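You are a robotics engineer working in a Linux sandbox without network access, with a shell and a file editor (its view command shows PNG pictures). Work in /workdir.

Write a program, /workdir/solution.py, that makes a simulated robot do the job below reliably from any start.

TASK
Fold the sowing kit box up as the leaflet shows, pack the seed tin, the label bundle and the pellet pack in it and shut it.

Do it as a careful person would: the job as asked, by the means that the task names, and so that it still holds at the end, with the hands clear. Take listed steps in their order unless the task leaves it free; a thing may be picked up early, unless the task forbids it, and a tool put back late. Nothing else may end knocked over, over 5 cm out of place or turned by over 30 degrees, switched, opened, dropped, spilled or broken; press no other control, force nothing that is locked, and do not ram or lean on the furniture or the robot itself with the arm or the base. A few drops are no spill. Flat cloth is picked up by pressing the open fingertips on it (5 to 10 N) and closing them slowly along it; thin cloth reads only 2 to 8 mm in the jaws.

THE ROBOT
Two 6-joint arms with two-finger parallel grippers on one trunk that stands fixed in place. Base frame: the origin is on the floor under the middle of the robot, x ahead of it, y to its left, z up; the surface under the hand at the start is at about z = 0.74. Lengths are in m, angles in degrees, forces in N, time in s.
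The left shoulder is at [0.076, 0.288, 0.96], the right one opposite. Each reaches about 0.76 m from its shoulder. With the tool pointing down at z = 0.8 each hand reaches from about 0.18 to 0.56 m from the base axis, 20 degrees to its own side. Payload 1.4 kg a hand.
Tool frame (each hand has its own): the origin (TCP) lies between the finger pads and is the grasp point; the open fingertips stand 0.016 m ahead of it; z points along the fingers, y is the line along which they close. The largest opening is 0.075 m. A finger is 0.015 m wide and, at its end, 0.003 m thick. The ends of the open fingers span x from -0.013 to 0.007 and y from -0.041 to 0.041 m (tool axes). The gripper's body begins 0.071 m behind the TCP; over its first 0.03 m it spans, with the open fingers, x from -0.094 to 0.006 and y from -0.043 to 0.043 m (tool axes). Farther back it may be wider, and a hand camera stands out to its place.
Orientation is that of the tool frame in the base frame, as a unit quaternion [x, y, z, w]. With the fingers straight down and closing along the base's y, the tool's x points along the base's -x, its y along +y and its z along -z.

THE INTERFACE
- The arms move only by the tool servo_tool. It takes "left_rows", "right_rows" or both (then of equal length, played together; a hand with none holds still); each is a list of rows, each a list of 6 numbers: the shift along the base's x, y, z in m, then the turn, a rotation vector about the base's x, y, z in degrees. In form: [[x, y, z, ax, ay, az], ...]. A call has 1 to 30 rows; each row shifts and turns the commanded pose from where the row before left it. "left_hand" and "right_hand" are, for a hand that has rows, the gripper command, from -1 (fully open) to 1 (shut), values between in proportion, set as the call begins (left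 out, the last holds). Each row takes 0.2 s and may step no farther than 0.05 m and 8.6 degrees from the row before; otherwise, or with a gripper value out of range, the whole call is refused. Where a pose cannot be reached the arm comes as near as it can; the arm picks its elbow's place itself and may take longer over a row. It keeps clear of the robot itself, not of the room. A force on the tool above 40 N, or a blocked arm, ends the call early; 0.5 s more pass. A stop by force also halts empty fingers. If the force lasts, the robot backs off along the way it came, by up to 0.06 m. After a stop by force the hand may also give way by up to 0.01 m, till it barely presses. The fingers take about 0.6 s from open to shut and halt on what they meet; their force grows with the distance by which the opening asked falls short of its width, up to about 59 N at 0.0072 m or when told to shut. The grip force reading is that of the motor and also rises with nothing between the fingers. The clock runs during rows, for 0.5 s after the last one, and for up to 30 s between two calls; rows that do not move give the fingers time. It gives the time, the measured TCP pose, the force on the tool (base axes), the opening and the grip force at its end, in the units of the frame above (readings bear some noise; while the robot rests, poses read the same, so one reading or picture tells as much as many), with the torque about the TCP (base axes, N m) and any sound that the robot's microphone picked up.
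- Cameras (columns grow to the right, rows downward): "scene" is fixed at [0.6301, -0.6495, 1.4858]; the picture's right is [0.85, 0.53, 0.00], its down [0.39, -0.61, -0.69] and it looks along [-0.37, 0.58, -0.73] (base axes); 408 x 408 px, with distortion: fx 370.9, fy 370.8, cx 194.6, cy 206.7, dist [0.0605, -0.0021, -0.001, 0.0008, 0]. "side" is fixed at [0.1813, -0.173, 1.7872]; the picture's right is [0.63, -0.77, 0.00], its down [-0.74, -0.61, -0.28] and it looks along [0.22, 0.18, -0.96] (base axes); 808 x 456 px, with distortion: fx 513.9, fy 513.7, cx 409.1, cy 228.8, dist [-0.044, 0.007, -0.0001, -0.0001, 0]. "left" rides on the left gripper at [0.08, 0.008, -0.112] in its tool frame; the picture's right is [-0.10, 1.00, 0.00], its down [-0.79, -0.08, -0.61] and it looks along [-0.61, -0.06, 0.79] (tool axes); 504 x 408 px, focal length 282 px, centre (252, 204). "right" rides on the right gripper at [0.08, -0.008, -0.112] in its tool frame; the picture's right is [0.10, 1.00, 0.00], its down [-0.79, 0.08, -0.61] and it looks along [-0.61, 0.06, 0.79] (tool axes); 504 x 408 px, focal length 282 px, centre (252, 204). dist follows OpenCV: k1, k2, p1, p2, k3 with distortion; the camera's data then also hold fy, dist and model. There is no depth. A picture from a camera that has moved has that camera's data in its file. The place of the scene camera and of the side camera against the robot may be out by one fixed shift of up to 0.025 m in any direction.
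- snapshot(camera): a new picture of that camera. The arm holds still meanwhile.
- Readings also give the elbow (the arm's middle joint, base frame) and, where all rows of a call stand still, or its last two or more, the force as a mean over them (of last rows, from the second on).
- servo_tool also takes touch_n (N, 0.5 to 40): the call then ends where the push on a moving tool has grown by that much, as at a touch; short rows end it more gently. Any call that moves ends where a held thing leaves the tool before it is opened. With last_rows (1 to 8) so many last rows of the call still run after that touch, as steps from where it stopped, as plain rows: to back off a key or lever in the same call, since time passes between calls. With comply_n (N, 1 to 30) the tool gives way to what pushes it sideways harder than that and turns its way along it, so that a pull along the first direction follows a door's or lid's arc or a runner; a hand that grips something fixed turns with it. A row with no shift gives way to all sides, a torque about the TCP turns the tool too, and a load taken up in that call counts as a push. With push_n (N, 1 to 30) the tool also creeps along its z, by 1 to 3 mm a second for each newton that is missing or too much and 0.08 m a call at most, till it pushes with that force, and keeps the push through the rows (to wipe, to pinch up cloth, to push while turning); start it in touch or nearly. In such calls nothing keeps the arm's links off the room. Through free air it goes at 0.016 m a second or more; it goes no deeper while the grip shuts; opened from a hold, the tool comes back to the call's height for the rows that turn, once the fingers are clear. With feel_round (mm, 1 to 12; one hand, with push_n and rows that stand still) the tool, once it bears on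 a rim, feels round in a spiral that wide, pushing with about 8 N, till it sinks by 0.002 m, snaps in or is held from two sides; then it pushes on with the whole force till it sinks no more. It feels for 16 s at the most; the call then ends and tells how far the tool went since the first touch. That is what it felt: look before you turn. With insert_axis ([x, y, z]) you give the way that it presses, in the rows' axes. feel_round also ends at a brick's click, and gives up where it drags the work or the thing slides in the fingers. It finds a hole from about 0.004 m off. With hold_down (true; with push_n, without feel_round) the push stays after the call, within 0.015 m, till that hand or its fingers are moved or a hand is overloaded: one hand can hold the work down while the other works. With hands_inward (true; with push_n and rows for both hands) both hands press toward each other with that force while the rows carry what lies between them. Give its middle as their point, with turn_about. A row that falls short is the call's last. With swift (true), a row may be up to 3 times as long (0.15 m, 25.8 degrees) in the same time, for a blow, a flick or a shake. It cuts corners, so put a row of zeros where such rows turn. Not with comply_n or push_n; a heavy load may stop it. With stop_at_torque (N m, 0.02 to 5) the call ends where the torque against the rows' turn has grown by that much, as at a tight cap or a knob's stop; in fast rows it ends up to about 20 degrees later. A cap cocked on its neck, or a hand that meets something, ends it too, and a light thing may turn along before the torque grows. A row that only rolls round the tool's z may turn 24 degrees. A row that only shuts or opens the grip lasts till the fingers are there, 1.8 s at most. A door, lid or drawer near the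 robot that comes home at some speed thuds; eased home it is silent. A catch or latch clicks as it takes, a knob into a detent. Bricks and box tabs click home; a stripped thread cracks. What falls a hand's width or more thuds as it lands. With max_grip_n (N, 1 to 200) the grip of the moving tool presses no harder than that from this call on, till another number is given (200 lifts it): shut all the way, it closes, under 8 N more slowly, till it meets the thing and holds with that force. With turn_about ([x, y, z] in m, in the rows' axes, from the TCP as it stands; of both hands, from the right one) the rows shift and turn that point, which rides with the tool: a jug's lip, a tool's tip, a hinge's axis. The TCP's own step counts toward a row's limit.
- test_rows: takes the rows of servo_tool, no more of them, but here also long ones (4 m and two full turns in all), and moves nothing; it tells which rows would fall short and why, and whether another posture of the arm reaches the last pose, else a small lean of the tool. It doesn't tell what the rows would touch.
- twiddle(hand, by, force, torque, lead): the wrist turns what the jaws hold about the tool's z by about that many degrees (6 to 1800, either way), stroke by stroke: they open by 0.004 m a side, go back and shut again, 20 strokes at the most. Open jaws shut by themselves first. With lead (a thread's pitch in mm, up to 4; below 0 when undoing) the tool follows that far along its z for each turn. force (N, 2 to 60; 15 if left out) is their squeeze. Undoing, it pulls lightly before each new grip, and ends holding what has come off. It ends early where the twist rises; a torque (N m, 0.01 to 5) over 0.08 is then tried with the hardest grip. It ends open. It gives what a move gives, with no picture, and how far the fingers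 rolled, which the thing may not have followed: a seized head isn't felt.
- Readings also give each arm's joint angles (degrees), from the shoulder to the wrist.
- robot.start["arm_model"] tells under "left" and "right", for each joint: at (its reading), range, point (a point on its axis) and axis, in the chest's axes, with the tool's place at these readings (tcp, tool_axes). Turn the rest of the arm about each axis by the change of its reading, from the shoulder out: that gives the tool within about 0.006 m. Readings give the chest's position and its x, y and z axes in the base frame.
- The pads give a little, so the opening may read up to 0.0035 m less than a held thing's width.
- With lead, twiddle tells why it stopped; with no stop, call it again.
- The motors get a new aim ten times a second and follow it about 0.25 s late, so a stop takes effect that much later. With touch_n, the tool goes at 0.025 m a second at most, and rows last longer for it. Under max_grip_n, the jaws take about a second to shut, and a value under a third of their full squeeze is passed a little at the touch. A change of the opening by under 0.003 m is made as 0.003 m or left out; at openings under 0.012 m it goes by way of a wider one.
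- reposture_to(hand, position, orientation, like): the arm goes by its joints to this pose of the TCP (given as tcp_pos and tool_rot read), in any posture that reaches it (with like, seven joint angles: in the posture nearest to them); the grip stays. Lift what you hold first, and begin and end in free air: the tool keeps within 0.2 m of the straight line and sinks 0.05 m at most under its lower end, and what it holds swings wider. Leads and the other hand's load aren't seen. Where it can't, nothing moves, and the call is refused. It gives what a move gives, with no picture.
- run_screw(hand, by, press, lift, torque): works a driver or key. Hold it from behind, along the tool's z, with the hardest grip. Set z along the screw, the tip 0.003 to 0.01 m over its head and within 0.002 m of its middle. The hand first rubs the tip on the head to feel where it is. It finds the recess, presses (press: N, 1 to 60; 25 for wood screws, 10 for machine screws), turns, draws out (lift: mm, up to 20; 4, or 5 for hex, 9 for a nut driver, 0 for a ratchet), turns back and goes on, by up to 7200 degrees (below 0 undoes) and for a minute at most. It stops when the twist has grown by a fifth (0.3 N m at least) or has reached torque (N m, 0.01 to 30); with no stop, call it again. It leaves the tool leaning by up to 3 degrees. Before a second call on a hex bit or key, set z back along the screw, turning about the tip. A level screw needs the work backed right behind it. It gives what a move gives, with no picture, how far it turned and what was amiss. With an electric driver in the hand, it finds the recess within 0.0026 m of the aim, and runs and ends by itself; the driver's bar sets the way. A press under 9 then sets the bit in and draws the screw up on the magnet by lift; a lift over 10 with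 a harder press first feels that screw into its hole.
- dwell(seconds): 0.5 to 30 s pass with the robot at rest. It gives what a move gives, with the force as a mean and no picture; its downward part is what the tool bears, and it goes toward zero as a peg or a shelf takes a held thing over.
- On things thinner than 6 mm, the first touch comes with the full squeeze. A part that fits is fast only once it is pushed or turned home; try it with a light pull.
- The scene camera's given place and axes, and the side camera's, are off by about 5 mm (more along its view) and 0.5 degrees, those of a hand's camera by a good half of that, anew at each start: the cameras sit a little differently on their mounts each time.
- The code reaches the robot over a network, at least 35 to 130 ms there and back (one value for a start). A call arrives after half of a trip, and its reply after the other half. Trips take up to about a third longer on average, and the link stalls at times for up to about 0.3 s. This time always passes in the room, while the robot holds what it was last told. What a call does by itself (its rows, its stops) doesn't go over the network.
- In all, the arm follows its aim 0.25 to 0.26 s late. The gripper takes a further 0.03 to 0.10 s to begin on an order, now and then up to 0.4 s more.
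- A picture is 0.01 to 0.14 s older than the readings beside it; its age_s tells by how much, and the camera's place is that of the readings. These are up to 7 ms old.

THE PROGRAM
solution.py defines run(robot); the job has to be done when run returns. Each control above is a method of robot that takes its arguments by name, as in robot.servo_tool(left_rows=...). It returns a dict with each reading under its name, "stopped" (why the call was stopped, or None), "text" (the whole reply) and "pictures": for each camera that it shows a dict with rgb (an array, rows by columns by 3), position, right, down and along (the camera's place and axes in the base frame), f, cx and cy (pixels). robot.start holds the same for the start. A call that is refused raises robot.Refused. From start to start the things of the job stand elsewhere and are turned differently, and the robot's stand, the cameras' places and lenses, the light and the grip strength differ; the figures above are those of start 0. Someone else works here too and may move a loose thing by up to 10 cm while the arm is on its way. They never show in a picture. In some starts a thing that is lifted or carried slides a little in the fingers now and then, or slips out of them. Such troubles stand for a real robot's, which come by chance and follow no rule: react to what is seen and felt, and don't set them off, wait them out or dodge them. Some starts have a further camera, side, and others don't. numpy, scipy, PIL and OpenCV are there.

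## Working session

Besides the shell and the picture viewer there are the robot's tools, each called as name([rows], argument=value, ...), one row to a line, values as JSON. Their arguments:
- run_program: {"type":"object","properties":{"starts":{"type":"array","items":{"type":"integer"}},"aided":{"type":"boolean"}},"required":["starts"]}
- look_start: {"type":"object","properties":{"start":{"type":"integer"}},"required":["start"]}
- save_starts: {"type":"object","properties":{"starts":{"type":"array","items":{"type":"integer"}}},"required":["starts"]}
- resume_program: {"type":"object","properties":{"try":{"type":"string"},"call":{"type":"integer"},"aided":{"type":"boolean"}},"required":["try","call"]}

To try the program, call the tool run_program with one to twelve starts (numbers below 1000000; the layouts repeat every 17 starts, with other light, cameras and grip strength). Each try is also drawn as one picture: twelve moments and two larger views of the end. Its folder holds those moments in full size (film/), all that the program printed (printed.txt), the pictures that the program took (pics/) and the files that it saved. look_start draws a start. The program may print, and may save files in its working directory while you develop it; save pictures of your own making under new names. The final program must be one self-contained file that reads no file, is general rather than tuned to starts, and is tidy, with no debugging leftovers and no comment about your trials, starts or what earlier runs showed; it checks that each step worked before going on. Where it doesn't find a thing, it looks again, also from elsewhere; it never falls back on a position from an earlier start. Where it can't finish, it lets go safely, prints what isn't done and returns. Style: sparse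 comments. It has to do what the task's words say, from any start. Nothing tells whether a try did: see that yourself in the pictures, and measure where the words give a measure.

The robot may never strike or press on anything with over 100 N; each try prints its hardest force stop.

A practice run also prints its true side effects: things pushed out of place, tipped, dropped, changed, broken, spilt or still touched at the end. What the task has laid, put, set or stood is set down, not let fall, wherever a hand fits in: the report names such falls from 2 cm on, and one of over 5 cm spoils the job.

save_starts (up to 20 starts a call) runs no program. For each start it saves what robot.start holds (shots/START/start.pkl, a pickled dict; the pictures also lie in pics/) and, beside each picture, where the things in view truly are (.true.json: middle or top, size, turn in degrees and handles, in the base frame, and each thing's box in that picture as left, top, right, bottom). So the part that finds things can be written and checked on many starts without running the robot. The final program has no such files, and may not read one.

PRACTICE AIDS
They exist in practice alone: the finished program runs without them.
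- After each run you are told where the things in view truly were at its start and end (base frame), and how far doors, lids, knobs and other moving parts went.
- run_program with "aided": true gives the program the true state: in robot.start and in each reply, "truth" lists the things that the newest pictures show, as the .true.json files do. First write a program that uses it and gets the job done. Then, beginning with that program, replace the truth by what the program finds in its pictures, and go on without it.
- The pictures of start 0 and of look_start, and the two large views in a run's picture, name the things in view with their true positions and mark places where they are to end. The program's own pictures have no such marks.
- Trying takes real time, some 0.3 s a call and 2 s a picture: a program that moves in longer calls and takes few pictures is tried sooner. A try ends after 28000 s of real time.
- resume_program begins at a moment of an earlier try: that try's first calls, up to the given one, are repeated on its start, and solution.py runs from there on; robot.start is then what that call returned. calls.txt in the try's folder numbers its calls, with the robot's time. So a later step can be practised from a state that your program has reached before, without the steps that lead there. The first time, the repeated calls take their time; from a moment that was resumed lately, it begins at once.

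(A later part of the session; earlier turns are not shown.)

```bash
cd /workdir && cat src/j_main.py src/e_job.py; cat mk
```

```text
    def go_home(self):
        if self.box.angles['front wall'] > 80:
            return self.tow(self.home)
        flat = [n for n in self.box.flat() if n != 'wall top']
        spots = [s for n, s in DRAG_SPOTS if n in flat and self.on_table(vec(self.box.world(vec(*s, 0)), self.home.world(vec(*s, 0)))).min() > 0.012]
        self.shift(self.home, spots)

    def astray(self):
        return max(abs(self.box.x - self.home.x) / 0.008, abs(self.box.y - self.home.y) / 0.018, abs(wrap(self.box.yaw - self.home.yaw)) / 3.5)

    def ears(self, end, least, *arguments):
        for word in HANDS:
            name = f'{word} {end} ear'
            if self.box.angles[name] < (least if self.tries[f'turn the {name} in'] < 3 else 62):
                yield f'turn the {name} in', functools.partial(self.fold_ear, name, *arguments), [name], [f'{word} side']

    def too_low(self, name, way):
        """Whether no finger gets under a flap as it lies, or has just failed to."""
        return self.box.angles[name] < (18 if self.doing == f'fold the {name} {way}' else 11)

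    def steps(self):
        """What is still to do, in order: what it is called, the action, the creases it changes and those it may stir."""
        a, do = self.box.angles, functools.partial
        sides = [('left', -1), ('right', 1)]
        walls = ['left side', 'right side']
        rolled = a['front wall'] > 80
        flat = bool(a['back wall'] + a['lid'] < 12)
        if a['back wall'] + a['lid'] > 166 and a['lid flap'] > 45:
            return
        for name in SIZES:
            if name not in self.items and not self.calibrated and self.tries[f'find the {name}'] < 2:
                yield f'find the {name}', do(self.search, name), None, None
        for name, item in self.items.items():
            if flat and not (rolled and self.packed(name)) and self.in_the_way(item):
                yield f'put the {name} aside', do(self.put_aside, name), [], []
        crowded = any(slab_gap(item.points(), self.box.slabs(), 0.03) < 0.025 for item in self.items.values() if not self.packed(item.name))
        if self.astray() > (1 if crowded or not self.calibrated else 1.6 if rolled else 3) * max(self.slides - 2, 1):
            yield 'slide the box within reach', self.go_home, [], []
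        if not self.calibrated:
            yield 'measure the blank', self.calibrate, None, None
        if not rolled:
            for name in walls:
                if self.too_low(name, 'up'):
                    yield f'lift the {name}', do(self.lift_edge, name, [0, 0.03, -0.03]), [name], []
            for word, s in sides:
                name, holds = f'{word} side', [(s * x, y) for y in (0.03, -0.03, 0.06, -0.06, 0.1, -0.1) for x in (-0.01, -0.04)]
                if a[name] < (40 if max(a[f'{word} front ear'], a[f'{word} back ear']) > 30 else 86 if self.tries[f'fold the {name} up'] < 3 else 65):
                    yield f'fold the {name} up', do(self.fold_over, name, 168, [0, 0.03, -0.03], holds, 12), family(name), []
            if sum(a[name] for name in FRONT) < 11:
                yield 'lift the inner wall', do(self.lift_edge, 'inner wall', [0, 0.02, -0.02]), ['inner wall'], FRONT[:1]
            yield from self.ears('front', 62, 155, [(0, 0.06), (0, 0.1), (0, 0.15), (0, 0.2)])
            yield from self.ears('back', 82, 160, [(0, -0.1), (0, -0.15)] if a['front wall'] < 10 else FLOOR, 20)
            down = a['front wall'] < 30 and a['wall top'] + a['inner wall'] < 75
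            for name in walls:
                if name not in self.righted and (a[name] < 78 or not down):
                    yield f'push the {name} upright', do(self.right_side, name, INSIDE + [(0, 0.1), (0, 0.15)]), [], family(name)
            if down:
                yield 'fold the front wall up', do(self.raise_front, INSIDE), ['front wall', 'inner wall'], walls
            yield 'roll the front wall over the ears', do(self.roll_front, INSIDE), FRONT, walls
        if self.arms.clicks < 2 and self.tries['click the tabs home'] < 4:
            yield 'click the tabs home', self.seat_front, FRONT, []
        floor = [(*self.box.local(item.place)[:2], CARD + item.size[2]) for item in self.items.values() if self.packed(item.name)] or FLOOR
        if a['back wall'] < 15:
            yield from self.ears('back', 80, 160, floor + [(0, 0.18)] * flat, 20)
        if flat:
            for word, s in sides:
                name = f'{word} lid wing'
                if self.too_low(name, 'in'):
                    yield f'lift the {name}', do(self.lift_edge, name, [-s * 0.013, s * 0.012]), [name], []
            if self.too_low('lid flap', 'in'):
                yield 'lift the lid flap', do(self.lift_edge, 'lid flap', [0, 0.02, -0.02]), ['lid flap'], []
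            for word, s in sides:
                name, holds = f'{word} lid wing', [(s * x, y) for y in (0.135, 0.16, 0.11) for x in (-0.06, -0.035, 0)]
                if a[name] < 90:
                    yield f'fold the {name} in', do(self.fold_over, name, 176, [-s * 0.013, s * 0.012], holds, 12), [name], []
            if a['lid flap'] < 45:
                yield 'fold the lid flap in', do(self.fold_over, 'lid flap', 120, [0, 0.03, -0.03], [(0, 0.14), (0, 0.16), (0, 0.11)]), ['lid flap'], []
            yield 'lift the lid', do(self.lift_lid, floor), ['back wall', 'lid'], ['lid flap']
        failures = self.tries['shut the lid']
        if self.tries['crease the lid flap'] < (failures + 2 if a['lid flap'] < 42 else failures // 4):
            yield 'crease the lid flap', do(self.crease_flap, floor), ['back wall', 'lid', 'lid flap'], []
        if max(a['back wall'], a['lid']) < 22 or not self.tries['fold the back wall up']:
            yield 'fold the back wall up', do(self.raise_back, floor), ['back wall', 'lid'], ['lid flap']
        for name in SIZES:
            if name not in self.items:
                yield f'find the {name}', do(self.search, name), None, None
            if not self.packed(name):
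                yield f'pack the {name}', do(self.pack, name), [], []
        yield 'shut the lid', self.shut_lid, ['back wall', 'lid', 'lid flap'], []

    def recover(self):
        """Lets go of whatever the hands hold and takes them up out of the way."""
        arms = self.arms
        arms.fleeing, self.holder = True, None
        for hand in HANDS:
            with contextlib.suppress(Trouble):
                q = arms.joints(hand)
                p, R = fk(hand, q)
                arms.move(hand, q, step=0.02)
                if arms.reading[hand + '_grip_force'] > 4 and arms.width(hand) > 0.002:
                    if self.taken and p[2] > TABLE + 0.02:
                        with contextlib.suppress(Trouble):
                            arms.move(hand, moved(hand, q, (TABLE + 0.012 - p[2]) * EZ), step=0.005, touch_n=6)
                        q = arms.joints(hand)
                    arms.jaws(hand, min(arms.width(hand) + (0.012 if self.taken else 0.045), WIDE))
                if p[2] < TABLE + 0.12:
                    back = moved(hand, q, -0.05 * R[:, 2])
                    arms.move(hand, [back, moved(hand, back, 0.05 * EZ)], step=0.015)
        for hand in HANDS:
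            with contextlib.suppress(Trouble):
                self.park(hand)
        arms.fleeing = False

    def persist(self, action, *arguments):
        for self.attempt in (1, 2, 3):
            try:
                return action(*arguments)
            except Trouble as trouble:
                say('TROUBLE', trouble)
                if self.attempt == 3:
                    raise
                self.recover()

    def work(self):
        self.persist(self.survey)
        tries = self.tries
        while step := next(self.steps(), None):
            self.doing, action, changed, loose = step
            tries[self.doing] += 1
            self.slides = self.slides + 1 if action == self.go_home else 0
            if tries[self.doing] > (30 if self.slides else 10):
                raise Trouble('every try failed')
            self.attempt = 1 if self.slides else tries[self.doing]
            say('STEP', self.doing, tries[self.doing])
            try:
                action()
            except OutOfReach as trouble:
                say('REACH', trouble)
                if self.astray() < 1:
                    self.home = self.homes()[tries[self.doing] % 5]
                changed, loose = [], []
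                try:
                    self.go_home()
                except Trouble:
                    self.recover()
            except Trouble as trouble:
                say('TROUBLE', trouble)
                self.recover()
            if changed is not None:
                self.persist(self.look, changed, loose)
        for hand in HANDS:
            self.park(hand)


def run(robot):
    job = Job(robot)
    try:
        job.work()
    except Trouble as trouble:
        job.recover()
        print(f'Not done: could not {job.doing} ({trouble}), nor what follows it.')


PARK = {'left': vec(15, 0, 100, 60, 0, 0), 'right': vec(-15, 0, 100, 60, 0, 0)}
FRONT = ['front wall', 'wall top', 'inner wall']
ROLLED = {'front wall': 90, 'wall top': 80, 'inner wall': 100, 'left front ear': 90, 'right front ear': 90}
SPRUNG_BACK = 52
NOSE = vec(0.0015, 0, TIP)
CORNERS = np.array([NOSE + (x, y, 0) for x in (-0.0055, 0.0055) for y in (-0.003, 0.003)])
GRASP = vec(0, 0, 0.012)
GRIP = 18
SLIP = 0.26
INSIDE = [(0, 0.04), (0.03, 0.04), (-0.03, 0.04), (0, 0.025), (0, 0.055)]
FLOOR = [(0, -0.015), (0, -0.03), (0, 0), (0.02, -0.02), (-0.02, -0.02)]
DRAG_SPOTS = [('base', (0, 0)), ('lid', (0, 0.2)), ('front wall', (0, -0.1)), ('inner wall', (0, -0.155)), ('lid', (0, 0.25)),
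              ('back wall', (0, 0.1)), ('lid', (0.05, 0.2)), ('lid', (-0.05, 0.2)), ('base', (0.04, -0.02)), ('base', (-0.04, -0.02))]
PLACES = {'seed tin': (-0.037, -0.014, 0), 'label bundle': (0, 0.041, 0), 'pellet pack': (0.028, -0.017, 90)}


def astride(out, roll, lean, flip):
    """Tool axes with the jaws across a crease: rolled about it and leant along it."""
    along = np.cross(out, EZ)
    z = -EZ * cosd(lean) + along * sind(lean)
    return rot(along, roll) @ np.c_[np.cross(flip * out, z), flip * out, z]


def leaning(azimuth, tilt, spin):
    """Tool axes with the fingers down and the hand leant toward an azimuth."""
    return rot(EZ, azimuth) @ rot(EY, tilt) @ rot(EZ, spin - azimuth) @ DOWN


def upright_axes():
    R = leaning(*grid(range(0, 360, 45), (0, 15, 30, 42), range(0, 360, 30)))
    return R[np.unique(np.round(R.reshape(-1, 9), 3) + 0.0, axis=0, return_index=True)[1]]


UPRIGHT = upright_axes()
LOWEST = CORNERS[np.argmin(UPRIGHT[:, 2] @ CORNERS.T, axis=1)]


def low_corner(R):
    return 0.0015 + np.clip(-R[2, 0] * 0.05, -0.0055, 0.0055)


def moved(hand, q, shift):
    """Joint angles with the tool shifted, or raised at the shoulder where that is out of reach."""
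    p, R = fk(hand, q)
    there, margin = ik(hand, p + shift, R)
    return there if margin > 1 else np.clip(q + vec(0, -150, 0, 0, 0, 0) * shift[2], *LIMITS.T)


def worth(room):
    """The first millimetres of room count most, and with none it cannot be done."""
    return np.where(room > 0, 20 * np.tanh(np.maximum(room, 0) / 9), -np.inf)


def cheapest_climb(costs):
    """The cheapest way through rows of costs that never goes to a lower column: its columns and its cost."""
    totals = list(itertools.accumulate(costs, lambda before, row: np.minimum.accumulate(before) + row))
    columns = [costs.shape[1] - 1]
    for total in totals[::-1]:
        columns.append(np.argmin(total[:columns[-1] + 1]))
    return columns[:0:-1], totals[-1].min()


class Job:
    def __init__(self, robot):
        self.arms = Arms(robot)
        self.eyes = Eyes(self.arms)
        self.box = Box(0.4, 0.15, 0)
        self.leaflet = Leaflet(vec(0.53, -0.15, TABLE), vec(0.53, 0.6, TABLE))
        self.table, self.home, self.items = None, None, {}
        self.holder, self.held_at, self.taken = None, None, None
        self.tries, self.trim, self.calibrated, self.doing = collections.Counter(), collections.Counter(), False, 'find the box'
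        self.slides, self.attempt, self.dice, self.righted = 0, 1, np.random.default_rng(0), set()

    def rooms(self, hand, q, width, slabs=(), tip=0.012):
        """How much room each posture leaves to the trunk, the table, the leaflet and the things, in steps of 2 mm."""
        p, R = fk(hand, q)
        spheres = arm_spheres(hand, q, width)
        gap = np.minimum(trunk_gap(spheres), (spheres[..., 18:, 2] - spheres[..., 18:, 3]).min(-1) - TABLE)
        shape = hand_points(hand, round(width, 3))
        shape = shape[shape[:, 2] < TIP - tip]
        points = p[..., None, :] + shape @ np.swapaxes(R, -1, -2)
        gap = np.minimum(gap, ((points[..., 2] - TABLE) / np.clip((TIP - shape[:, 2]) / 0.1, 0.12, 1)).min(-1))
        gap = np.minimum(gap, self.leaflet.gap(spheres))
        slabs = list(slabs) + [item.slab() for name, item in self.items.items() if name != self.taken and not (self.taken and self.packed(name))]
        return 500 * np.minimum(gap, 3 * (slab_gap(points, slabs) - 0.002))

    def room(self, hand, q, width, slabs=(), other=None, tip=0.012):
        other = self.arms.spheres(OTHER[hand]) if other is None else other
        return min(self.rooms(hand, q, width, slabs, tip).min(), 500 * sphere_gap(arm_spheres(hand, q, width), other).min())

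    def whim(self):
        """A cost that makes a new try go about it in another way."""
        return self.dice.uniform(0, 4 * min(self.attempt - 1, 3))

    def choose(self, options, what):
        """The option with most room. Each is (cost, hand, joints, margin, keywords for room, result)."""
        best, result = -np.inf, None
        options = [(cost + self.whim(), *rest) for cost, *rest in options]
        for cost, hand, q, margin, keywords, value in sorted(options, key=lambda o: o[0] - min(o[3], 20)):
            if min(margin, 20) - cost <= best or margin < 2:
                continue
            room = min(margin, 20, self.room(hand, q, **keywords))
            if room > 0 and room - cost > best:
                best, result = room - cost, value
        if result is None:
            raise OutOfReach(f'no way to reach {what}')
        return result

    def travel(self, hand, goal, width=None, rest=0):
        """Through free air to the joint angles of the goal."""
        arms = self.arms
        start = arms.aimed(hand)
        opening = max(arms.width(hand), width or 0)

        aside = 0.07 * SIDE[hand] * EY
        vias = [[], [PARK[hand]]] + [[moved(hand, goal, aside + (x, 0, 0.03))] for x in (0, -0.05, 0.05)]
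        best = None
        for height, via in itertools.product((0, 0.04, 0.08, 0.14), vias):
            knots = [start, moved(hand, start, height * EZ), *via, moved(hand, goal, height * EZ), goal]
            path = np.vstack([np.linspace(a, b, int(np.abs(b - a).max() / 5) + 2)[1:] for a, b in zip(knots, knots[1:])])
            room = min(self.room(hand, path, opening, self.box.slabs(), tip=-0.1), 12)
            if best is None or room - 0.03 * len(path) > best[0]:
                best = room - 0.03 * len(path), path, room
            if room == 12:
                break
        ends = self.room(hand, vec(start, goal), opening, self.box.slabs(), tip=-0.1)
        if best[2] < min(ends, 0) - 1:
            raise Trouble(f'no free way for the {hand} hand')
        arms.move(hand, np.vstack([best[1]] + [goal] * rest), width, step=0.045, turn=8, max_grip_n=200)

    def park(self, hand):
        if np.abs(self.arms.aimed(hand) - PARK[hand]).max() > 3:
            self.travel(hand, PARK[hand])
        if self.arms.adrift[hand]:
            self.arms.rehome(hand, PARK[hand])
#!/bin/bash
# mk 'python options' [start|-] [run:call ...]
export OMP_NUM_THREADS=1 OPENBLAS_NUM_THREADS=1
cd /workdir; python - "${@:3}" > /tmp/state.py <<'P'
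import sys,glob,pickle,zlib
B=[]
for a in sys.argv[1:]:
    run,n=a.split(':'); b=None
    f=open(glob.glob(f'runs/{run}*/states.pkl')[0],'rb')
    try:
        while True:
            d=pickle.load(f)
            if d['n']==int(n): b=d
    except EOFError: pass
    assert b; B.append(b)
print('\nSTATE_BYTES =',repr(zlib.compress(pickle.dumps(B)) if B else None))
P
cat src/*.py /tmp/state.py dev/shim.py > solution.py
if [ -f "$1" ]; then cat "$1" >> solution.py; else echo "$1" >> solution.py; fi
if [ "$2" != "-" ]; then python dev/dry.py ${2:-0}; else python -m py_compile solution.py; fi
```

```bash
cd /workdir && sed -n 195,260p runs/090_start77/calls.txt | cut -c1-220; ls runs/090_start77/pics | tail -30; cat dev/shim.py | head -120
```

```text
195 383.5 s servo_tool
196 384.9 s servo_tool
197 387.7 s servo_tool
198 393.9 s servo_tool
199 394.0 s snapshot
200 397.0 s servo_tool
201 397.1 s snapshot
202 401.2 s servo_tool
203 403.8 s servo_tool
204 406.2 s servo_tool
205 407.7 s servo_tool
206 409.1 s servo_tool
207 409.9 s servo_tool
208 412.7 s servo_tool
209 414.3 s servo_tool
210 415.6 s servo_tool
211 416.4 s servo_tool
212 418.0 s servo_tool
213 418.7 s servo_tool
214 420.9 s servo_tool
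215 423.5 s servo_tool
216 423.6 s snapshot
217 426.1 s servo_tool
218 426.2 s snapshot
219 429.3 s servo_tool
220 433.1 s servo_tool
221 434.4 s servo_tool
222 435.2 s servo_tool
223 436.0 s servo_tool
224 437.4 s servo_tool
225 438.7 s servo_tool
226 440.2 s servo_tool
227 441.4 s servo_tool
228 444.7 s servo_tool
229 446.2 s servo_tool
230 447.2 s servo_tool
231 450.0 s servo_tool
232 455.8 s servo_tool
233 455.9 s snapshot
234 458.9 s servo_tool
235 458.9 s snapshot
236 463.2 s servo_tool
237 465.8 s servo_tool
238 468.1 s servo_tool
239 469.7 s servo_tool
240 471.1 s servo_tool
241 471.8 s servo_tool
242 474.6 s servo_tool
243 476.2 s servo_tool
244 477.6 s servo_tool
245 478.3 s servo_tool
246 479.9 s servo_tool
247 480.7 s servo_tool
248 482.9 s servo_tool
249 485.5 s servo_tool
250 485.6 s snapshot
251 488.2 s servo_tool
252 488.2 s snapshot
253 491.3 s servo_tool
254 495.9 s servo_tool
255 497.2 s servo_tool
256 498.1 s servo_tool
257 498.9 s servo_tool
258 500.2 s servo_tool
259 501.6 s servo_tool
260 503.0 s servo_tool
256_left.json
256_left.png
272_right.json
272_right.png
274_left.json
274_left.png
290_right.json
290_right.png
292_left.json
292_left.png
308_right.json
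308_right.png
310_left.json
310_left.png
328_right.json
328_right.png
330_left.json
330_left.png
346_right.json
346_right.png
348_left.json
348_left.png
363_left.json
363_left.png
365_right.json
365_right.png
383_right.json
383_right.png
385_left.json
385_left.png


import pickle, time, zlib
from PIL import Image
np.set_printoptions(precision=4, suppress=True, linewidth=170)
OFF0 = {'left': np.array([-0.6, -0.09, 0.01, -0.27, 2.12, -2.8]), 'right': np.array([0.29, 0.12, 0.14, 0.64, -1.96, -2.59])}
_f = None
MOCK = globals().get('MOCK', False)
STATES = pickle.loads(zlib.decompress(STATE_BYTES)) if STATE_BYTES else []
STATE = STATES[0] if STATES else None
def say(*a):
    global _f
    if _f is None: _f = open('out.txt', 'w')
    print(*a, file=_f, flush=True)
def fmt(v, n=1): return '[' + ' '.join(f'{x:.{n}f}' for x in v) + ']'
SHORT = {n: ''.join(w[0] for w in n.split()).upper() for n in PANELS}
class Spy:
    def __init__(s, robot):
        s.robot = robot; s.start = robot.start; s.Refused = robot.Refused; s.n = 0; s.truth = {}; s.fresh = {}; s.job = None; s.log = []; s.last = robot.start; s.verbose = True; s.note(robot.start); s.prev = ''
        s.aim = {h: (np.array(s.start[h + '_tcp_pos']), Rot.from_quat(s.start[h + '_tool_rot']).as_matrix()) for h in HANDS}; s.states = {}
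        if STATE: s.n = STATE['n']; s.aim = dict(STATE['aim']); s.truth = {**STATE['truth'], **s.truth}
    def keep(s):
        j = s.job
        s.pics = pickle.dumps({h: {k: v for k, v in s.start['pictures'][h].items() if k != 'rgb'} for h in HANDS})
        pickle.dump(dict(n=s.n, aim=dict(s.aim), truth=dict(s.truth), holder=j.holder, held_at=j.held_at, pictures=s.pics, job=plain(j),
                         reading={k: v for k, v in s.last.items() if k not in ('pictures', 'text', 'truth')}), open('states.pkl', 'ab'))
    def note(s, r):
        t = r.get('truth')
        if t: s.fresh = {x['name'].replace('sowing kit box ', ''): x for x in t}; s.truth.update(s.fresh)
    def box(s):
        b = s.truth['sowing kit box']; c = b['centre']
        A = [(PANELS[k][1][:2], np.array(s.fresh[k]['pivot'][:2]) - c[:2]) for k in ('left side', 'right side', 'back wall', 'front wall') if k in s.fresh]
        y2 = np.degrees(np.arctan2(sum(a[0] * b[1] - a[1] * b[0] for a, b in A), sum(a @ b for a, b in A))) if A else b['yaw']
        return Box(c[0], c[1], b['yaw'] + 0.5 * np.clip(wrap(y2 - b['yaw']), -1, 1), {n: s.truth[n]['now'] if n in s.truth and n != 'base' else 0.0 for n in PANELS})
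    def state(s):
        if 'sowing kit box' not in s.truth: return ''
        b = s.box(); t = s.truth['sowing kit box']['tilt']
        return f'box {b.x*1e3:.0f} {b.y*1e3:.0f} {b.yaw:.1f}' + (f' tilt{t}' if t else ''), {SHORT[n]: round(a) for n, a in b.angles.items()}
    def servo_tool(s, **k):
        r = s.robot.servo_tool(**k); s.n += 1; s.note(r); s.last = r
        for h in HANDS:
            if True:
                p, R = s.aim[h]
                for row in k.get(h + '_rows', []): p = p + row[:3]; R = Rot.from_rotvec(row[3:], degrees=True).as_matrix() @ R
                s.aim[h] = (np.array(r[h + '_tcp_pos']), Rot.from_quat(r[h + '_tool_rot']).as_matrix()) if r['stopped'] else (p, R)
        s.keep()
        odd = [f'{k}: {str(v)[:90]}' for k, v in r.items() if k not in s.start and 'joints allow' not in k and 'mean force' not in k and 'so far' not in k]
        if s.verbose or odd:
            o = f'#{s.n}'; st = s.state()
            for h in HANDS:
                if h + '_rows' in k and s.job:
                    a = s.job.arms; a.reading = r; b = s.box() if st else s.job.box
                    o += f" {h[0].upper()}{fmt(b.local(a.point(h, NOSE)) * 1e3, 0) if b else ''} w{r[h + '_width'] * 1e3:.0f} f{fmt(-np.array(r[h + '_force']) @ (b.axes if b else np.eye(3)), 0)}"
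            if st:
                if s.prev:
                    o += ' ' + ' '.join(f'{n}={a}' for n, a in st[1].items() if a != s.prev[1][n]) + (' ' + st[0] if st[0] != s.prev[0] else '')
                s.prev = st
            if any('would meet' in x for x in odd):
                a = s.job.arms; P = {}
                for h in HANDS:
                    p, R = a.aim[h]
                    for row in k.get(h + '_rows', []): p = p + row[:3]; R = Rot.from_rotvec(row[3:], degrees=True).as_matrix() @ R
                    P[h] = arm_spheres(h, ik(h, p, R, NOMINAL)[0], a.width(h))
                odd.append(f'GAP {sphere_gap(*P.values()):.3f} trunk {min(trunk_gap(x) for x in P.values()):.3f}')
            say(o, *odd)
        return r
    def reposture_to(s, hand, position, orientation):
        r = s.robot.reposture_to(hand=hand, position=position, orientation=orientation); s.n += 1; s.note(r); s.last = r
        s.aim[hand] = np.array(position), Rot.from_quat(orientation).as_matrix(); s.keep()
        say(f'#{s.n} reposture', hand, fmt((np.array(r[hand + '_tcp_pos']) - position) * 1e3), r['stopped']); return r
    def dwell(s, seconds):
        r = s.robot.dwell(seconds=seconds); s.n += 1; s.note(r); s.last = r; s.keep(); say(f'#{s.n} dwell', r.get('heard', '')); return r
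    def snapshot(s, camera):
        r = s.robot.snapshot(camera=camera); s.n += 1; s.note(r); s.shot = r; s.keep(); return r
    def photo(s, camera, name):
        r = s.snapshot(camera); Image.fromarray(r['pictures'][camera]['rgb']).save(name + '.png')
        s.log.append((camera, name, {k: v for k, v in {**s.last, **r}.items() if k != 'text'})); pickle.dump(s.log, open('log.pkl', 'wb'))
    def summary(s):
        st = s.state(); say('==', st[0], ' '.join(f'{n}={a}' for n, a in st[1].items() if a))
OPT = dict(trust=True, until=None, verbose=True, limit=4)
def plain(j):
    e = j.eyes
    return dict(box=(j.box.x, j.box.y, j.box.yaw, dict(j.box.angles)), home=j.home and (j.home.x, j.home.y, j.home.yaw), table=j.table,
                leaflet=(j.leaflet.middle - j.leaflet.half * j.leaflet.axes[:, 1], j.leaflet.middle + j.leaflet.half * j.leaflet.axes[:, 1]),
                items={n: (i.place, i.yaw) for n, i in j.items.items()}, flags=(j.arms.clicks, j.calibrated), righted=set(j.righted),
                eyes=(e.rig, e.known, e.certainty, dict(e.tints), e.mounts), adrift=dict(j.arms.adrift))
def restore(j, d):
    j.box = Box(*d['box']); j.home = d['home'] and Box(*d['home']); j.table = d['table']; j.leaflet = Leaflet(*d['leaflet'])
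    j.items = {n: Item(n, *v) for n, v in d['items'].items()}; j.arms.clicks, j.calibrated = d['flags']; j.righted = set(d.get('righted', ()))
    e = j.eyes; j.arms.adrift = dict(d['adrift'])
    if len(d['eyes'][0]) == 24:
        e.tints, e.mounts = d['eyes'][3:]; e.rig = e.known = np.concatenate([np.r_[r[:6], np.zeros(5), r[6:]] for r in d['eyes'][0].reshape(2, 12)])
    else: e.rig, e.known, e.certainty, e.tints, e.mounts = d['eyes']
    if j.home: MEASURED.update(e.builds())
def record(kind, **k):
    pickle.dump(dict(kind=kind, **k), open('rec.pkl', 'ab'))
class Stop(Exception): pass
class DevJob(Job):
    def __init__(j, robot):
        global STATE
        if STATES and not MOCK: STATE = min(STATES, key=lambda d: abs(d['reading']['t'] - robot.start['t']) + 1e3 * sum(np.linalg.norm(vec(*d['reading'][h + '_tcp_pos']) - robot.start[h + '_tcp_pos']) for h in HANDS))
        j.spy = spy = Spy(robot); spy.verbose = OPT['verbose']; j.shots = []; j.seen = {}
        if STATE and 'left' not in spy.start.get('pictures', {}) or STATE: spy.start = {**spy.start, 'pictures': pickle.loads(STATE['pictures'])}
        Job.__init__(j, spy); spy.job = j
        if MOCK: robot.job = j
        take = j.eyes.take
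        def taking(hand):
            v = take(hand); r = spy.shot; p = dict(r['pictures'][hand]); p['rgb'] = cv2.imencode('.png', np.asarray(p['rgb']))[1].tobytes()
            j.shots.append((hand, p, j.arms.width(hand))); j.seen.update(spy.fresh if r.get('truth') else {}); return v
        j.eyes.take = taking
        j.tries.update(OPT.get('tries', {}))
        if STATE: restore(j, STATE['job']); j.arms.aim = dict(STATE['aim']); j.holder = STATE['holder']; j.held_at = STATE['held_at']
    def noted(j, kind, fn, *a, **extra):
        j.shots, j.seen = [], {}; before = plain(j); t = time.process_time()
        try: return fn(j, *a)
        finally:
            record(kind, n=j.spy.n, doing=j.doing, before=before, after=plain(j), shots=j.shots, truth=dict(j.spy.truth), seen=list(j.seen), **extra)
            b = j.box; o = f'{kind.upper()} #{j.spy.n} t{j.spy.last["t"]:.0f} cpu{time.process_time() - t:.1f} box {b.x*1e3:.0f} {b.y*1e3:.0f} {b.yaw:.1f}'
            if 'sowing kit box' in j.spy.truth:
                T = j.spy.box(); o += f' err {(b.x-T.x)*1e3:.1f} {(b.y-T.y)*1e3:.1f} {wrap(b.yaw-T.yaw):.1f}'
```

View /workdir/runs/090_start72/film.png

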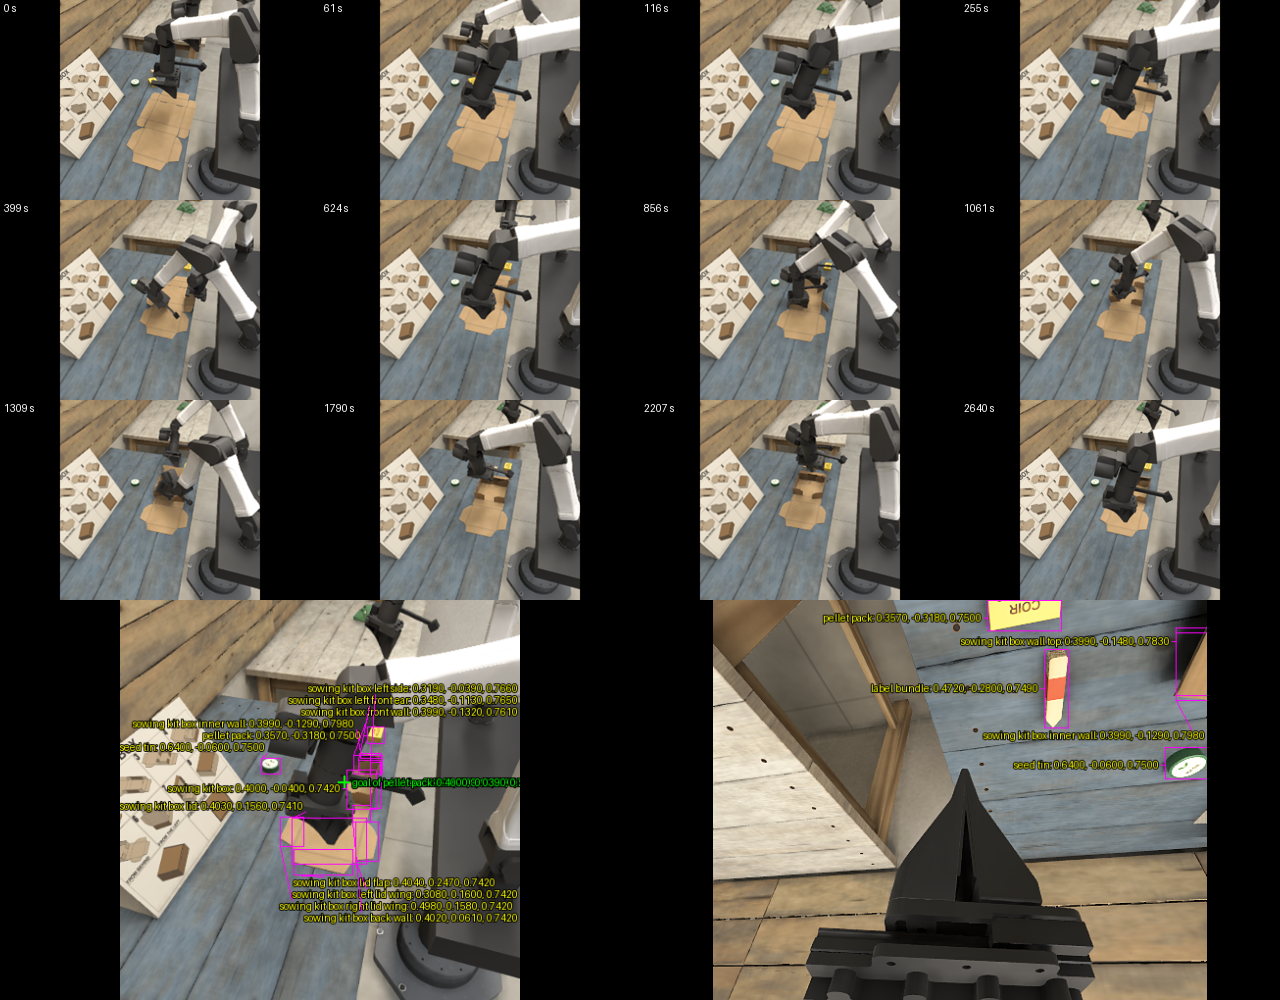

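```bash
cd /workdir && ./mk 'OPT.update(until="", trust=False, limit=6)' -
```

```text
(no output)
```

run_program(starts=[72,77,69,81,89,94,84,85,90,96,99,106], aided=true)

```text
start 72: the program ran to its end; ended at 440 s after 222 calls; force stops 3, the hardest at 40 N; side effects: none; picture: runs/091_start72/film.png
truly, at the start (base frame, m): sowing kit box middle [0.396, 0.126, 0.741], turned -4.0 degrees; seed tin middle [0.64, -0.06, 0.75], turned 154.0 degrees; sowing kit box inside top [0.396, 0.128, 0.743], turned -4.0 degrees; label bundle middle [0.54, -0.19, 0.749], turned 154.0 degrees; pellet pack middle [0.535, -0.094, 0.75], turned -54.0 degrees; sowing kit box back wall middle [0.402, 0.227, 0.741], turned to -0.0 degrees (shut 90.0, open 0.0); sowing kit box left back ear middle [0.297, 0.233, 0.741], turned to 0.0 degrees (shut 90.0, open 0.0); sowing kit box left side middle [0.29, 0.133, 0.741], turned to -0.0 degrees (shut 90.0, open 0.0); sowing kit box lid middle [0.409, 0.322, 0.741], turned to 0.0 degrees (shut 90.0, open 0.0); sowing kit box left lid wing middle [0.314, 0.331, 0.741], turned to 0.0 degrees (shut 90.0, open 0.0); sowing kit box right back ear middle [0.507, 0.219, 0.741], turned to 0.0 degrees (shut 90.0, open 0.0); sowing kit box right side middle [0.501, 0.119, 0.741], turned to -0.0 degrees (shut 90.0, open 0.0); sowing kit box front wall middle [0.389, 0.025, 0.741], turned to -0.0 degrees (shut 90.0, open 0.0); sowing kit box left front ear middle [0.283, 0.031, 0.741], turned to -0.0 degrees (shut 90.0, open 0.0); sowing kit box wall top middle [0.387, -0.002, 0.741], turned to -0.0 degrees (shut 90.0, open 0.0); sowing kit box inner wall middle [0.385, -0.029, 0.741], turned to 0.0 degrees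 (shut 90.0, open 0.0)
truly, at the end (base frame, m): sowing kit box middle [0.393, -0.038, 0.741], turned -1.0 degrees; seed tin middle [0.64, -0.06, 0.75], turned 154.0 degrees; sowing kit box inside top [0.393, -0.037, 0.743], turned -1.0 degrees; label bundle middle [0.492, -0.28, 0.749], turned 180.0 degrees; pellet pack middle [0.377, -0.317, 0.75], turned -90.0 degrees; sowing kit box left back ear middle [0.289, 0.063, 0.742], turned to 0.8 degrees (shut 90.0, open 0.0); sowing kit box left lid wing middle [0.301, 0.162, 0.742], turned to 0.3 degrees (shut 90.0, open 0.0); sowing kit box left front ear middle [0.286, -0.139, 0.742], turned to 0.6 degrees (shut 90.0, open 0.0); sowing kit box inner wall middle [0.391, -0.193, 0.742], turned to 0.1 degrees (shut 90.0, open 0.0); sowing kit box wall top middle [0.392, -0.166, 0.742], turned to -0.1 degrees (shut 90.0, open 0.0); sowing kit box lid middle [0.396, 0.158, 0.742], turned to -0.0 degrees (shut 90.0, open 0.0); sowing kit box back wall middle [0.395, 0.062, 0.742], turned to 0.0 degrees (shut 90.0, open 0.0); sowing kit box front wall middle [0.392, -0.139, 0.742], turned to 0.3 degrees (shut 90.0, open 0.0); sowing kit box left side middle [0.288, -0.037, 0.742], turned to 0.2 degrees (shut 90.0, open 0.0); sowing kit box lid flap middle [0.397, 0.249, 0.742], turned to 0.2 degrees (shut 90.0, open 0.0); sowing kit box right lid wing middle [0.491, 0.16, 0.742], turned to 0.2 degrees (shut 90.0, open 0.0)
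truly, parts that move: sowing kit box back wall turns from 90 (shut) to 0 (open) degrees: -0 at the start, -0.1 to 0.2 on the way, 0 at the end; sowing kit box left back ear turns from 90 (shut) to 0 (open) degrees: 0 at the start, 0 to 0.8 on the way, 0.8 at the end; sowing kit box left side turns from 90 (shut) to 0 (open) degrees: -0 at the start, -0 to 1.2 on the way, 0.2 at the end; sowing kit box lid turns from 90 (shut) to 0 (open) degrees: 0 at the start, -0.2 to 0.1 on the way, -0 at the end; sowing kit box left lid wing turns from 90 (shut) to 0 (open) degrees: 0 at the start, 0 to 0.4 on the way, 0.3 at the end; sowing kit box right back ear turns from 90 (shut) to 0 (open) degrees: 0 at the start, 0 to 0 on the way, 0 at the end; sowing kit box right side turns from 90 (shut) to 0 (open) degrees: -0 at the start, -0 to 0.1 on the way, 0.1 at the end; sowing kit box front wall turns from 90 (shut) to 0 (open) degrees: -0 at the start, -0 to 0.6 on the way, 0.3 at the end

start 77: the program ran to its end; ended at 1582 s after 898 calls; force stops 0; side effects: none; picture: runs/091_start77/film.png
truly, at the start (base frame, m): sowing kit box middle [0.43, 0.21, 0.742], turned -15.0 degrees; seed tin middle [0.527, -0.131, 0.75], turned -91.0 degrees; sowing kit box inside top [0.43, 0.211, 0.743], turned -15.0 degrees; label bundle middle [0.298, -0.073, 0.749], turned 77.0 degrees; pellet pack middle [0.44, -0.049, 0.75], turned 77.0 degrees; sowing kit box left side middle [0.327, 0.236, 0.742], turned to -0.0 degrees (shut 90.0, open 0.0); sowing kit box left front ear middle [0.302, 0.137, 0.742], turned to 0.0 degrees (shut 90.0, open 0.0); sowing kit box front wall middle [0.404, 0.112, 0.741], turned to 0.0 degrees (shut 90.0, open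 0.0); sowing kit box left back ear middle [0.353, 0.333, 0.742], turned to 0.0 degrees (shut 90.0, open 0.0); sowing kit box wall top middle [0.398, 0.086, 0.741], turned to 0.0 degrees (shut 90.0, open 0.0); sowing kit box inner wall middle [0.391, 0.06, 0.741], turned to 0.0 degrees (shut 90.0, open 0.0); sowing kit box back wall middle [0.455, 0.307, 0.742], turned to -0.0 degrees (shut 90.0, open 0.0); sowing kit box right side middle [0.532, 0.183, 0.742], turned to -0.0 degrees (shut 90.0, open 0.0); sowing kit box right front ear middle [0.506, 0.084, 0.742], turned to -0.0 degrees (shut 90.0, open 0.0); sowing kit box left lid wing middle [0.388, 0.427, 0.741], turned to 0.0 degrees (shut 90.0, open 0.0); sowing kit box right back ear middle [0.557, 0.28, 0.742], turned to 0.0 degrees (shut 90.0, open 0.0)
truly, at the end (base frame, m): sowing kit box middle [0.389, -0.068, 0.741], turned -1.0 degrees; seed tin middle [0.349, -0.084, 0.753], turned -111.0 degrees; sowing kit box inside top [0.39, -0.066, 0.743], turned -1.0 degrees; label bundle middle [0.386, -0.033, 0.752], turned 0.0 degrees; pellet pack middle [0.41, -0.085, 0.753], turned 89.0 degrees; sowing kit box wall top middle [0.388, -0.141, 0.79], turned to 79.7 degrees (shut 90.0, open 0.0); sowing kit box front wall middle [0.388, -0.145, 0.766], turned to 89.5 degrees (shut 90.0, open 0.0); sowing kit box left front ear middle [0.337, -0.141, 0.765], turned to 89.6 degrees (shut 90.0, open 0.0); sowing kit box inner wall middle [0.388, -0.138, 0.767], turned to 99.3 degrees (shut 90.0, open 0.0); sowing kit box lid flap middle [0.389, -0.133, 0.765], turned to 85.7 degrees (shut 90.0, open 0.0); sowing kit box right front ear middle [0.441, -0.142, 0.766], turned to 89.6 degrees (shut 90.0, open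 0.0); sowing kit box lid middle [0.39, -0.061, 0.787], turned to 94.0 degrees (shut 90.0, open 0.0); leaflet middle [0.708, 0.3, 0.873], turned -85.0 degrees; sowing kit box left side middle [0.309, -0.067, 0.766], turned to 91.5 degrees (shut 90.0, open 0.0); sowing kit box left lid wing middle [0.317, -0.062, 0.769], turned to 102.5 degrees (shut 90.0, open 0.0); sowing kit box right lid wing middle [0.462, -0.065, 0.769], turned to 103.4 degrees (shut 90.0, open 0.0)
truly, parts that move: sowing kit box left side turns from 90 (shut) to 0 (open) degrees: -0 at the start, -0 to 162.2 on the way, 91.5 at the end; sowing kit box left front ear turns from 90 (shut) to 0 (open) degrees: 0 at the start, -77.2 to 158.1 on the way, 89.6 at the end; sowing kit box front wall turns from 90 (shut) to 0 (open) degrees: 0 at the start, -3.2 to 90.6 on the way, 89.5 at the end; sowing kit box left back ear turns from 90 (shut) to 0 (open) degrees: 0 at the start, -77.6 to 158.1 on the way, 93.1 at the end; sowing kit box wall top turns from 90 (shut) to 0 (open) degrees: 0 at the start, -0.9 to 97.5 on the way, 79.7 at the end; sowing kit box inner wall turns from 90 (shut) to 0 (open) degrees: 0 at the start, 0 to 110.7 on the way, 99.3 at the end; sowing kit box back wall turns from 90 (shut) to 0 (open) degrees: -0 at the start, -1.3 to 91 on the way, 87.7 at the end; sowing kit box right side turns from 90 (shut) to 0 (open) degrees: -0 at the start, -0 to 151.6 on the way, 89.8 at the end

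start 69: the program ran to its end; ended at 451 s after 221 calls; force stops 0; side effects: none; picture: runs/091_start69/film.png
truly, at the start (base frame, m): sowing kit box middle [0.385, 0.115, 0.741], turned 43.0 degrees; seed tin middle [0.519, -0.279, 0.75], turned 110.0 degrees; sowing kit box inside top [0.384, 0.116, 0.743], turned 43.0 degrees; label bundle middle [0.606, -0.052, 0.749], turned 156.0 degrees; pellet pack middle [0.474, -0.129, 0.75], turned -116.0 degrees; sowing kit box back wall middle [0.317, 0.189, 0.741], turned to -0.0 degrees (shut 90.0, open 0.0); sowing kit box left back ear middle [0.24, 0.117, 0.741], turned to 0.0 degrees (shut 90.0, open 0.0); sowing kit box left side middle [0.308, 0.043, 0.741], turned to 0.0 degrees (shut 90.0, open 0.0); sowing kit box left front ear middle [0.378, -0.032, 0.741], turned to -0.0 degrees (shut 90.0, open 0.0); sowing kit box lid middle [0.252, 0.259, 0.741], turned to -0.0 degrees (shut 90.0, open 0.0); sowing kit box left lid wing middle [0.18, 0.196, 0.741], turned to 0.0 degrees (shut 90.0, open 0.0); sowing kit box right back ear middle [0.394, 0.26, 0.741], turned to 0.0 degrees (shut 90.0, open 0.0); sowing kit box right side middle [0.463, 0.187, 0.741], turned to -0.0 degrees (shut 90.0, open 0.0); sowing kit box front wall middle [0.454, 0.041, 0.741], turned to -0.0 degrees (shut 90.0, open 0.0); sowing kit box wall top middle [0.473, 0.021, 0.741], turned to -0.0 degrees (shut 90.0, open 0.0); sowing kit box right lid wing middle [0.32, 0.326, 0.741], turned to 0.0 degrees (shut 90.0, open 0.0)
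truly, at the end (base frame, m): sowing kit box middle [0.385, -0.037, 0.742], turned 0.0 degrees; seed tin middle [0.519, -0.279, 0.75], turned 110.0 degrees; sowing kit box inside top [0.385, -0.035, 0.743], turned 0.0 degrees; label bundle middle [0.506, 0.338, 0.749], turned 180.0 degrees; pellet pack middle [0.414, -0.298, 0.75], turned -90.0 degrees; sowing kit box left lid wing middle [0.29, 0.162, 0.742], turned to 0.6 degrees (shut 90.0, open 0.0); sowing kit box left front ear middle [0.28, -0.139, 0.742], turned to 0.2 degrees (shut 90.0, open 0.0); sowing kit box front wall middle [0.385, -0.138, 0.742], turned to 0.0 degrees (shut 90.0, open 0.0); sowing kit box lid middle [0.385, 0.159, 0.741], turned to 0.0 degrees (shut 90.0, open 0.0); sowing kit box left side middle [0.28, -0.037, 0.742], turned to 0.6 degrees (shut 90.0, open 0.0); sowing kit box wall top middle [0.385, -0.165, 0.742], turned to -0.1 degrees (shut 90.0, open 0.0); sowing kit box inner wall middle [0.385, -0.192, 0.741], turned to 0.1 degrees (shut 90.0, open 0.0); sowing kit box left back ear middle [0.28, 0.063, 0.742], turned to 0.5 degrees (shut 90.0, open 0.0); sowing kit box lid flap middle [0.385, 0.25, 0.742], turned to 0.4 degrees (shut 90.0, open 0.0); sowing kit box back wall middle [0.385, 0.064, 0.742], turned to -0.0 degrees (shut 90.0, open 0.0); sowing kit box right lid wing middle [0.481, 0.162, 0.742], turned to 0.3 degrees (shut 90.0, open 0.0)
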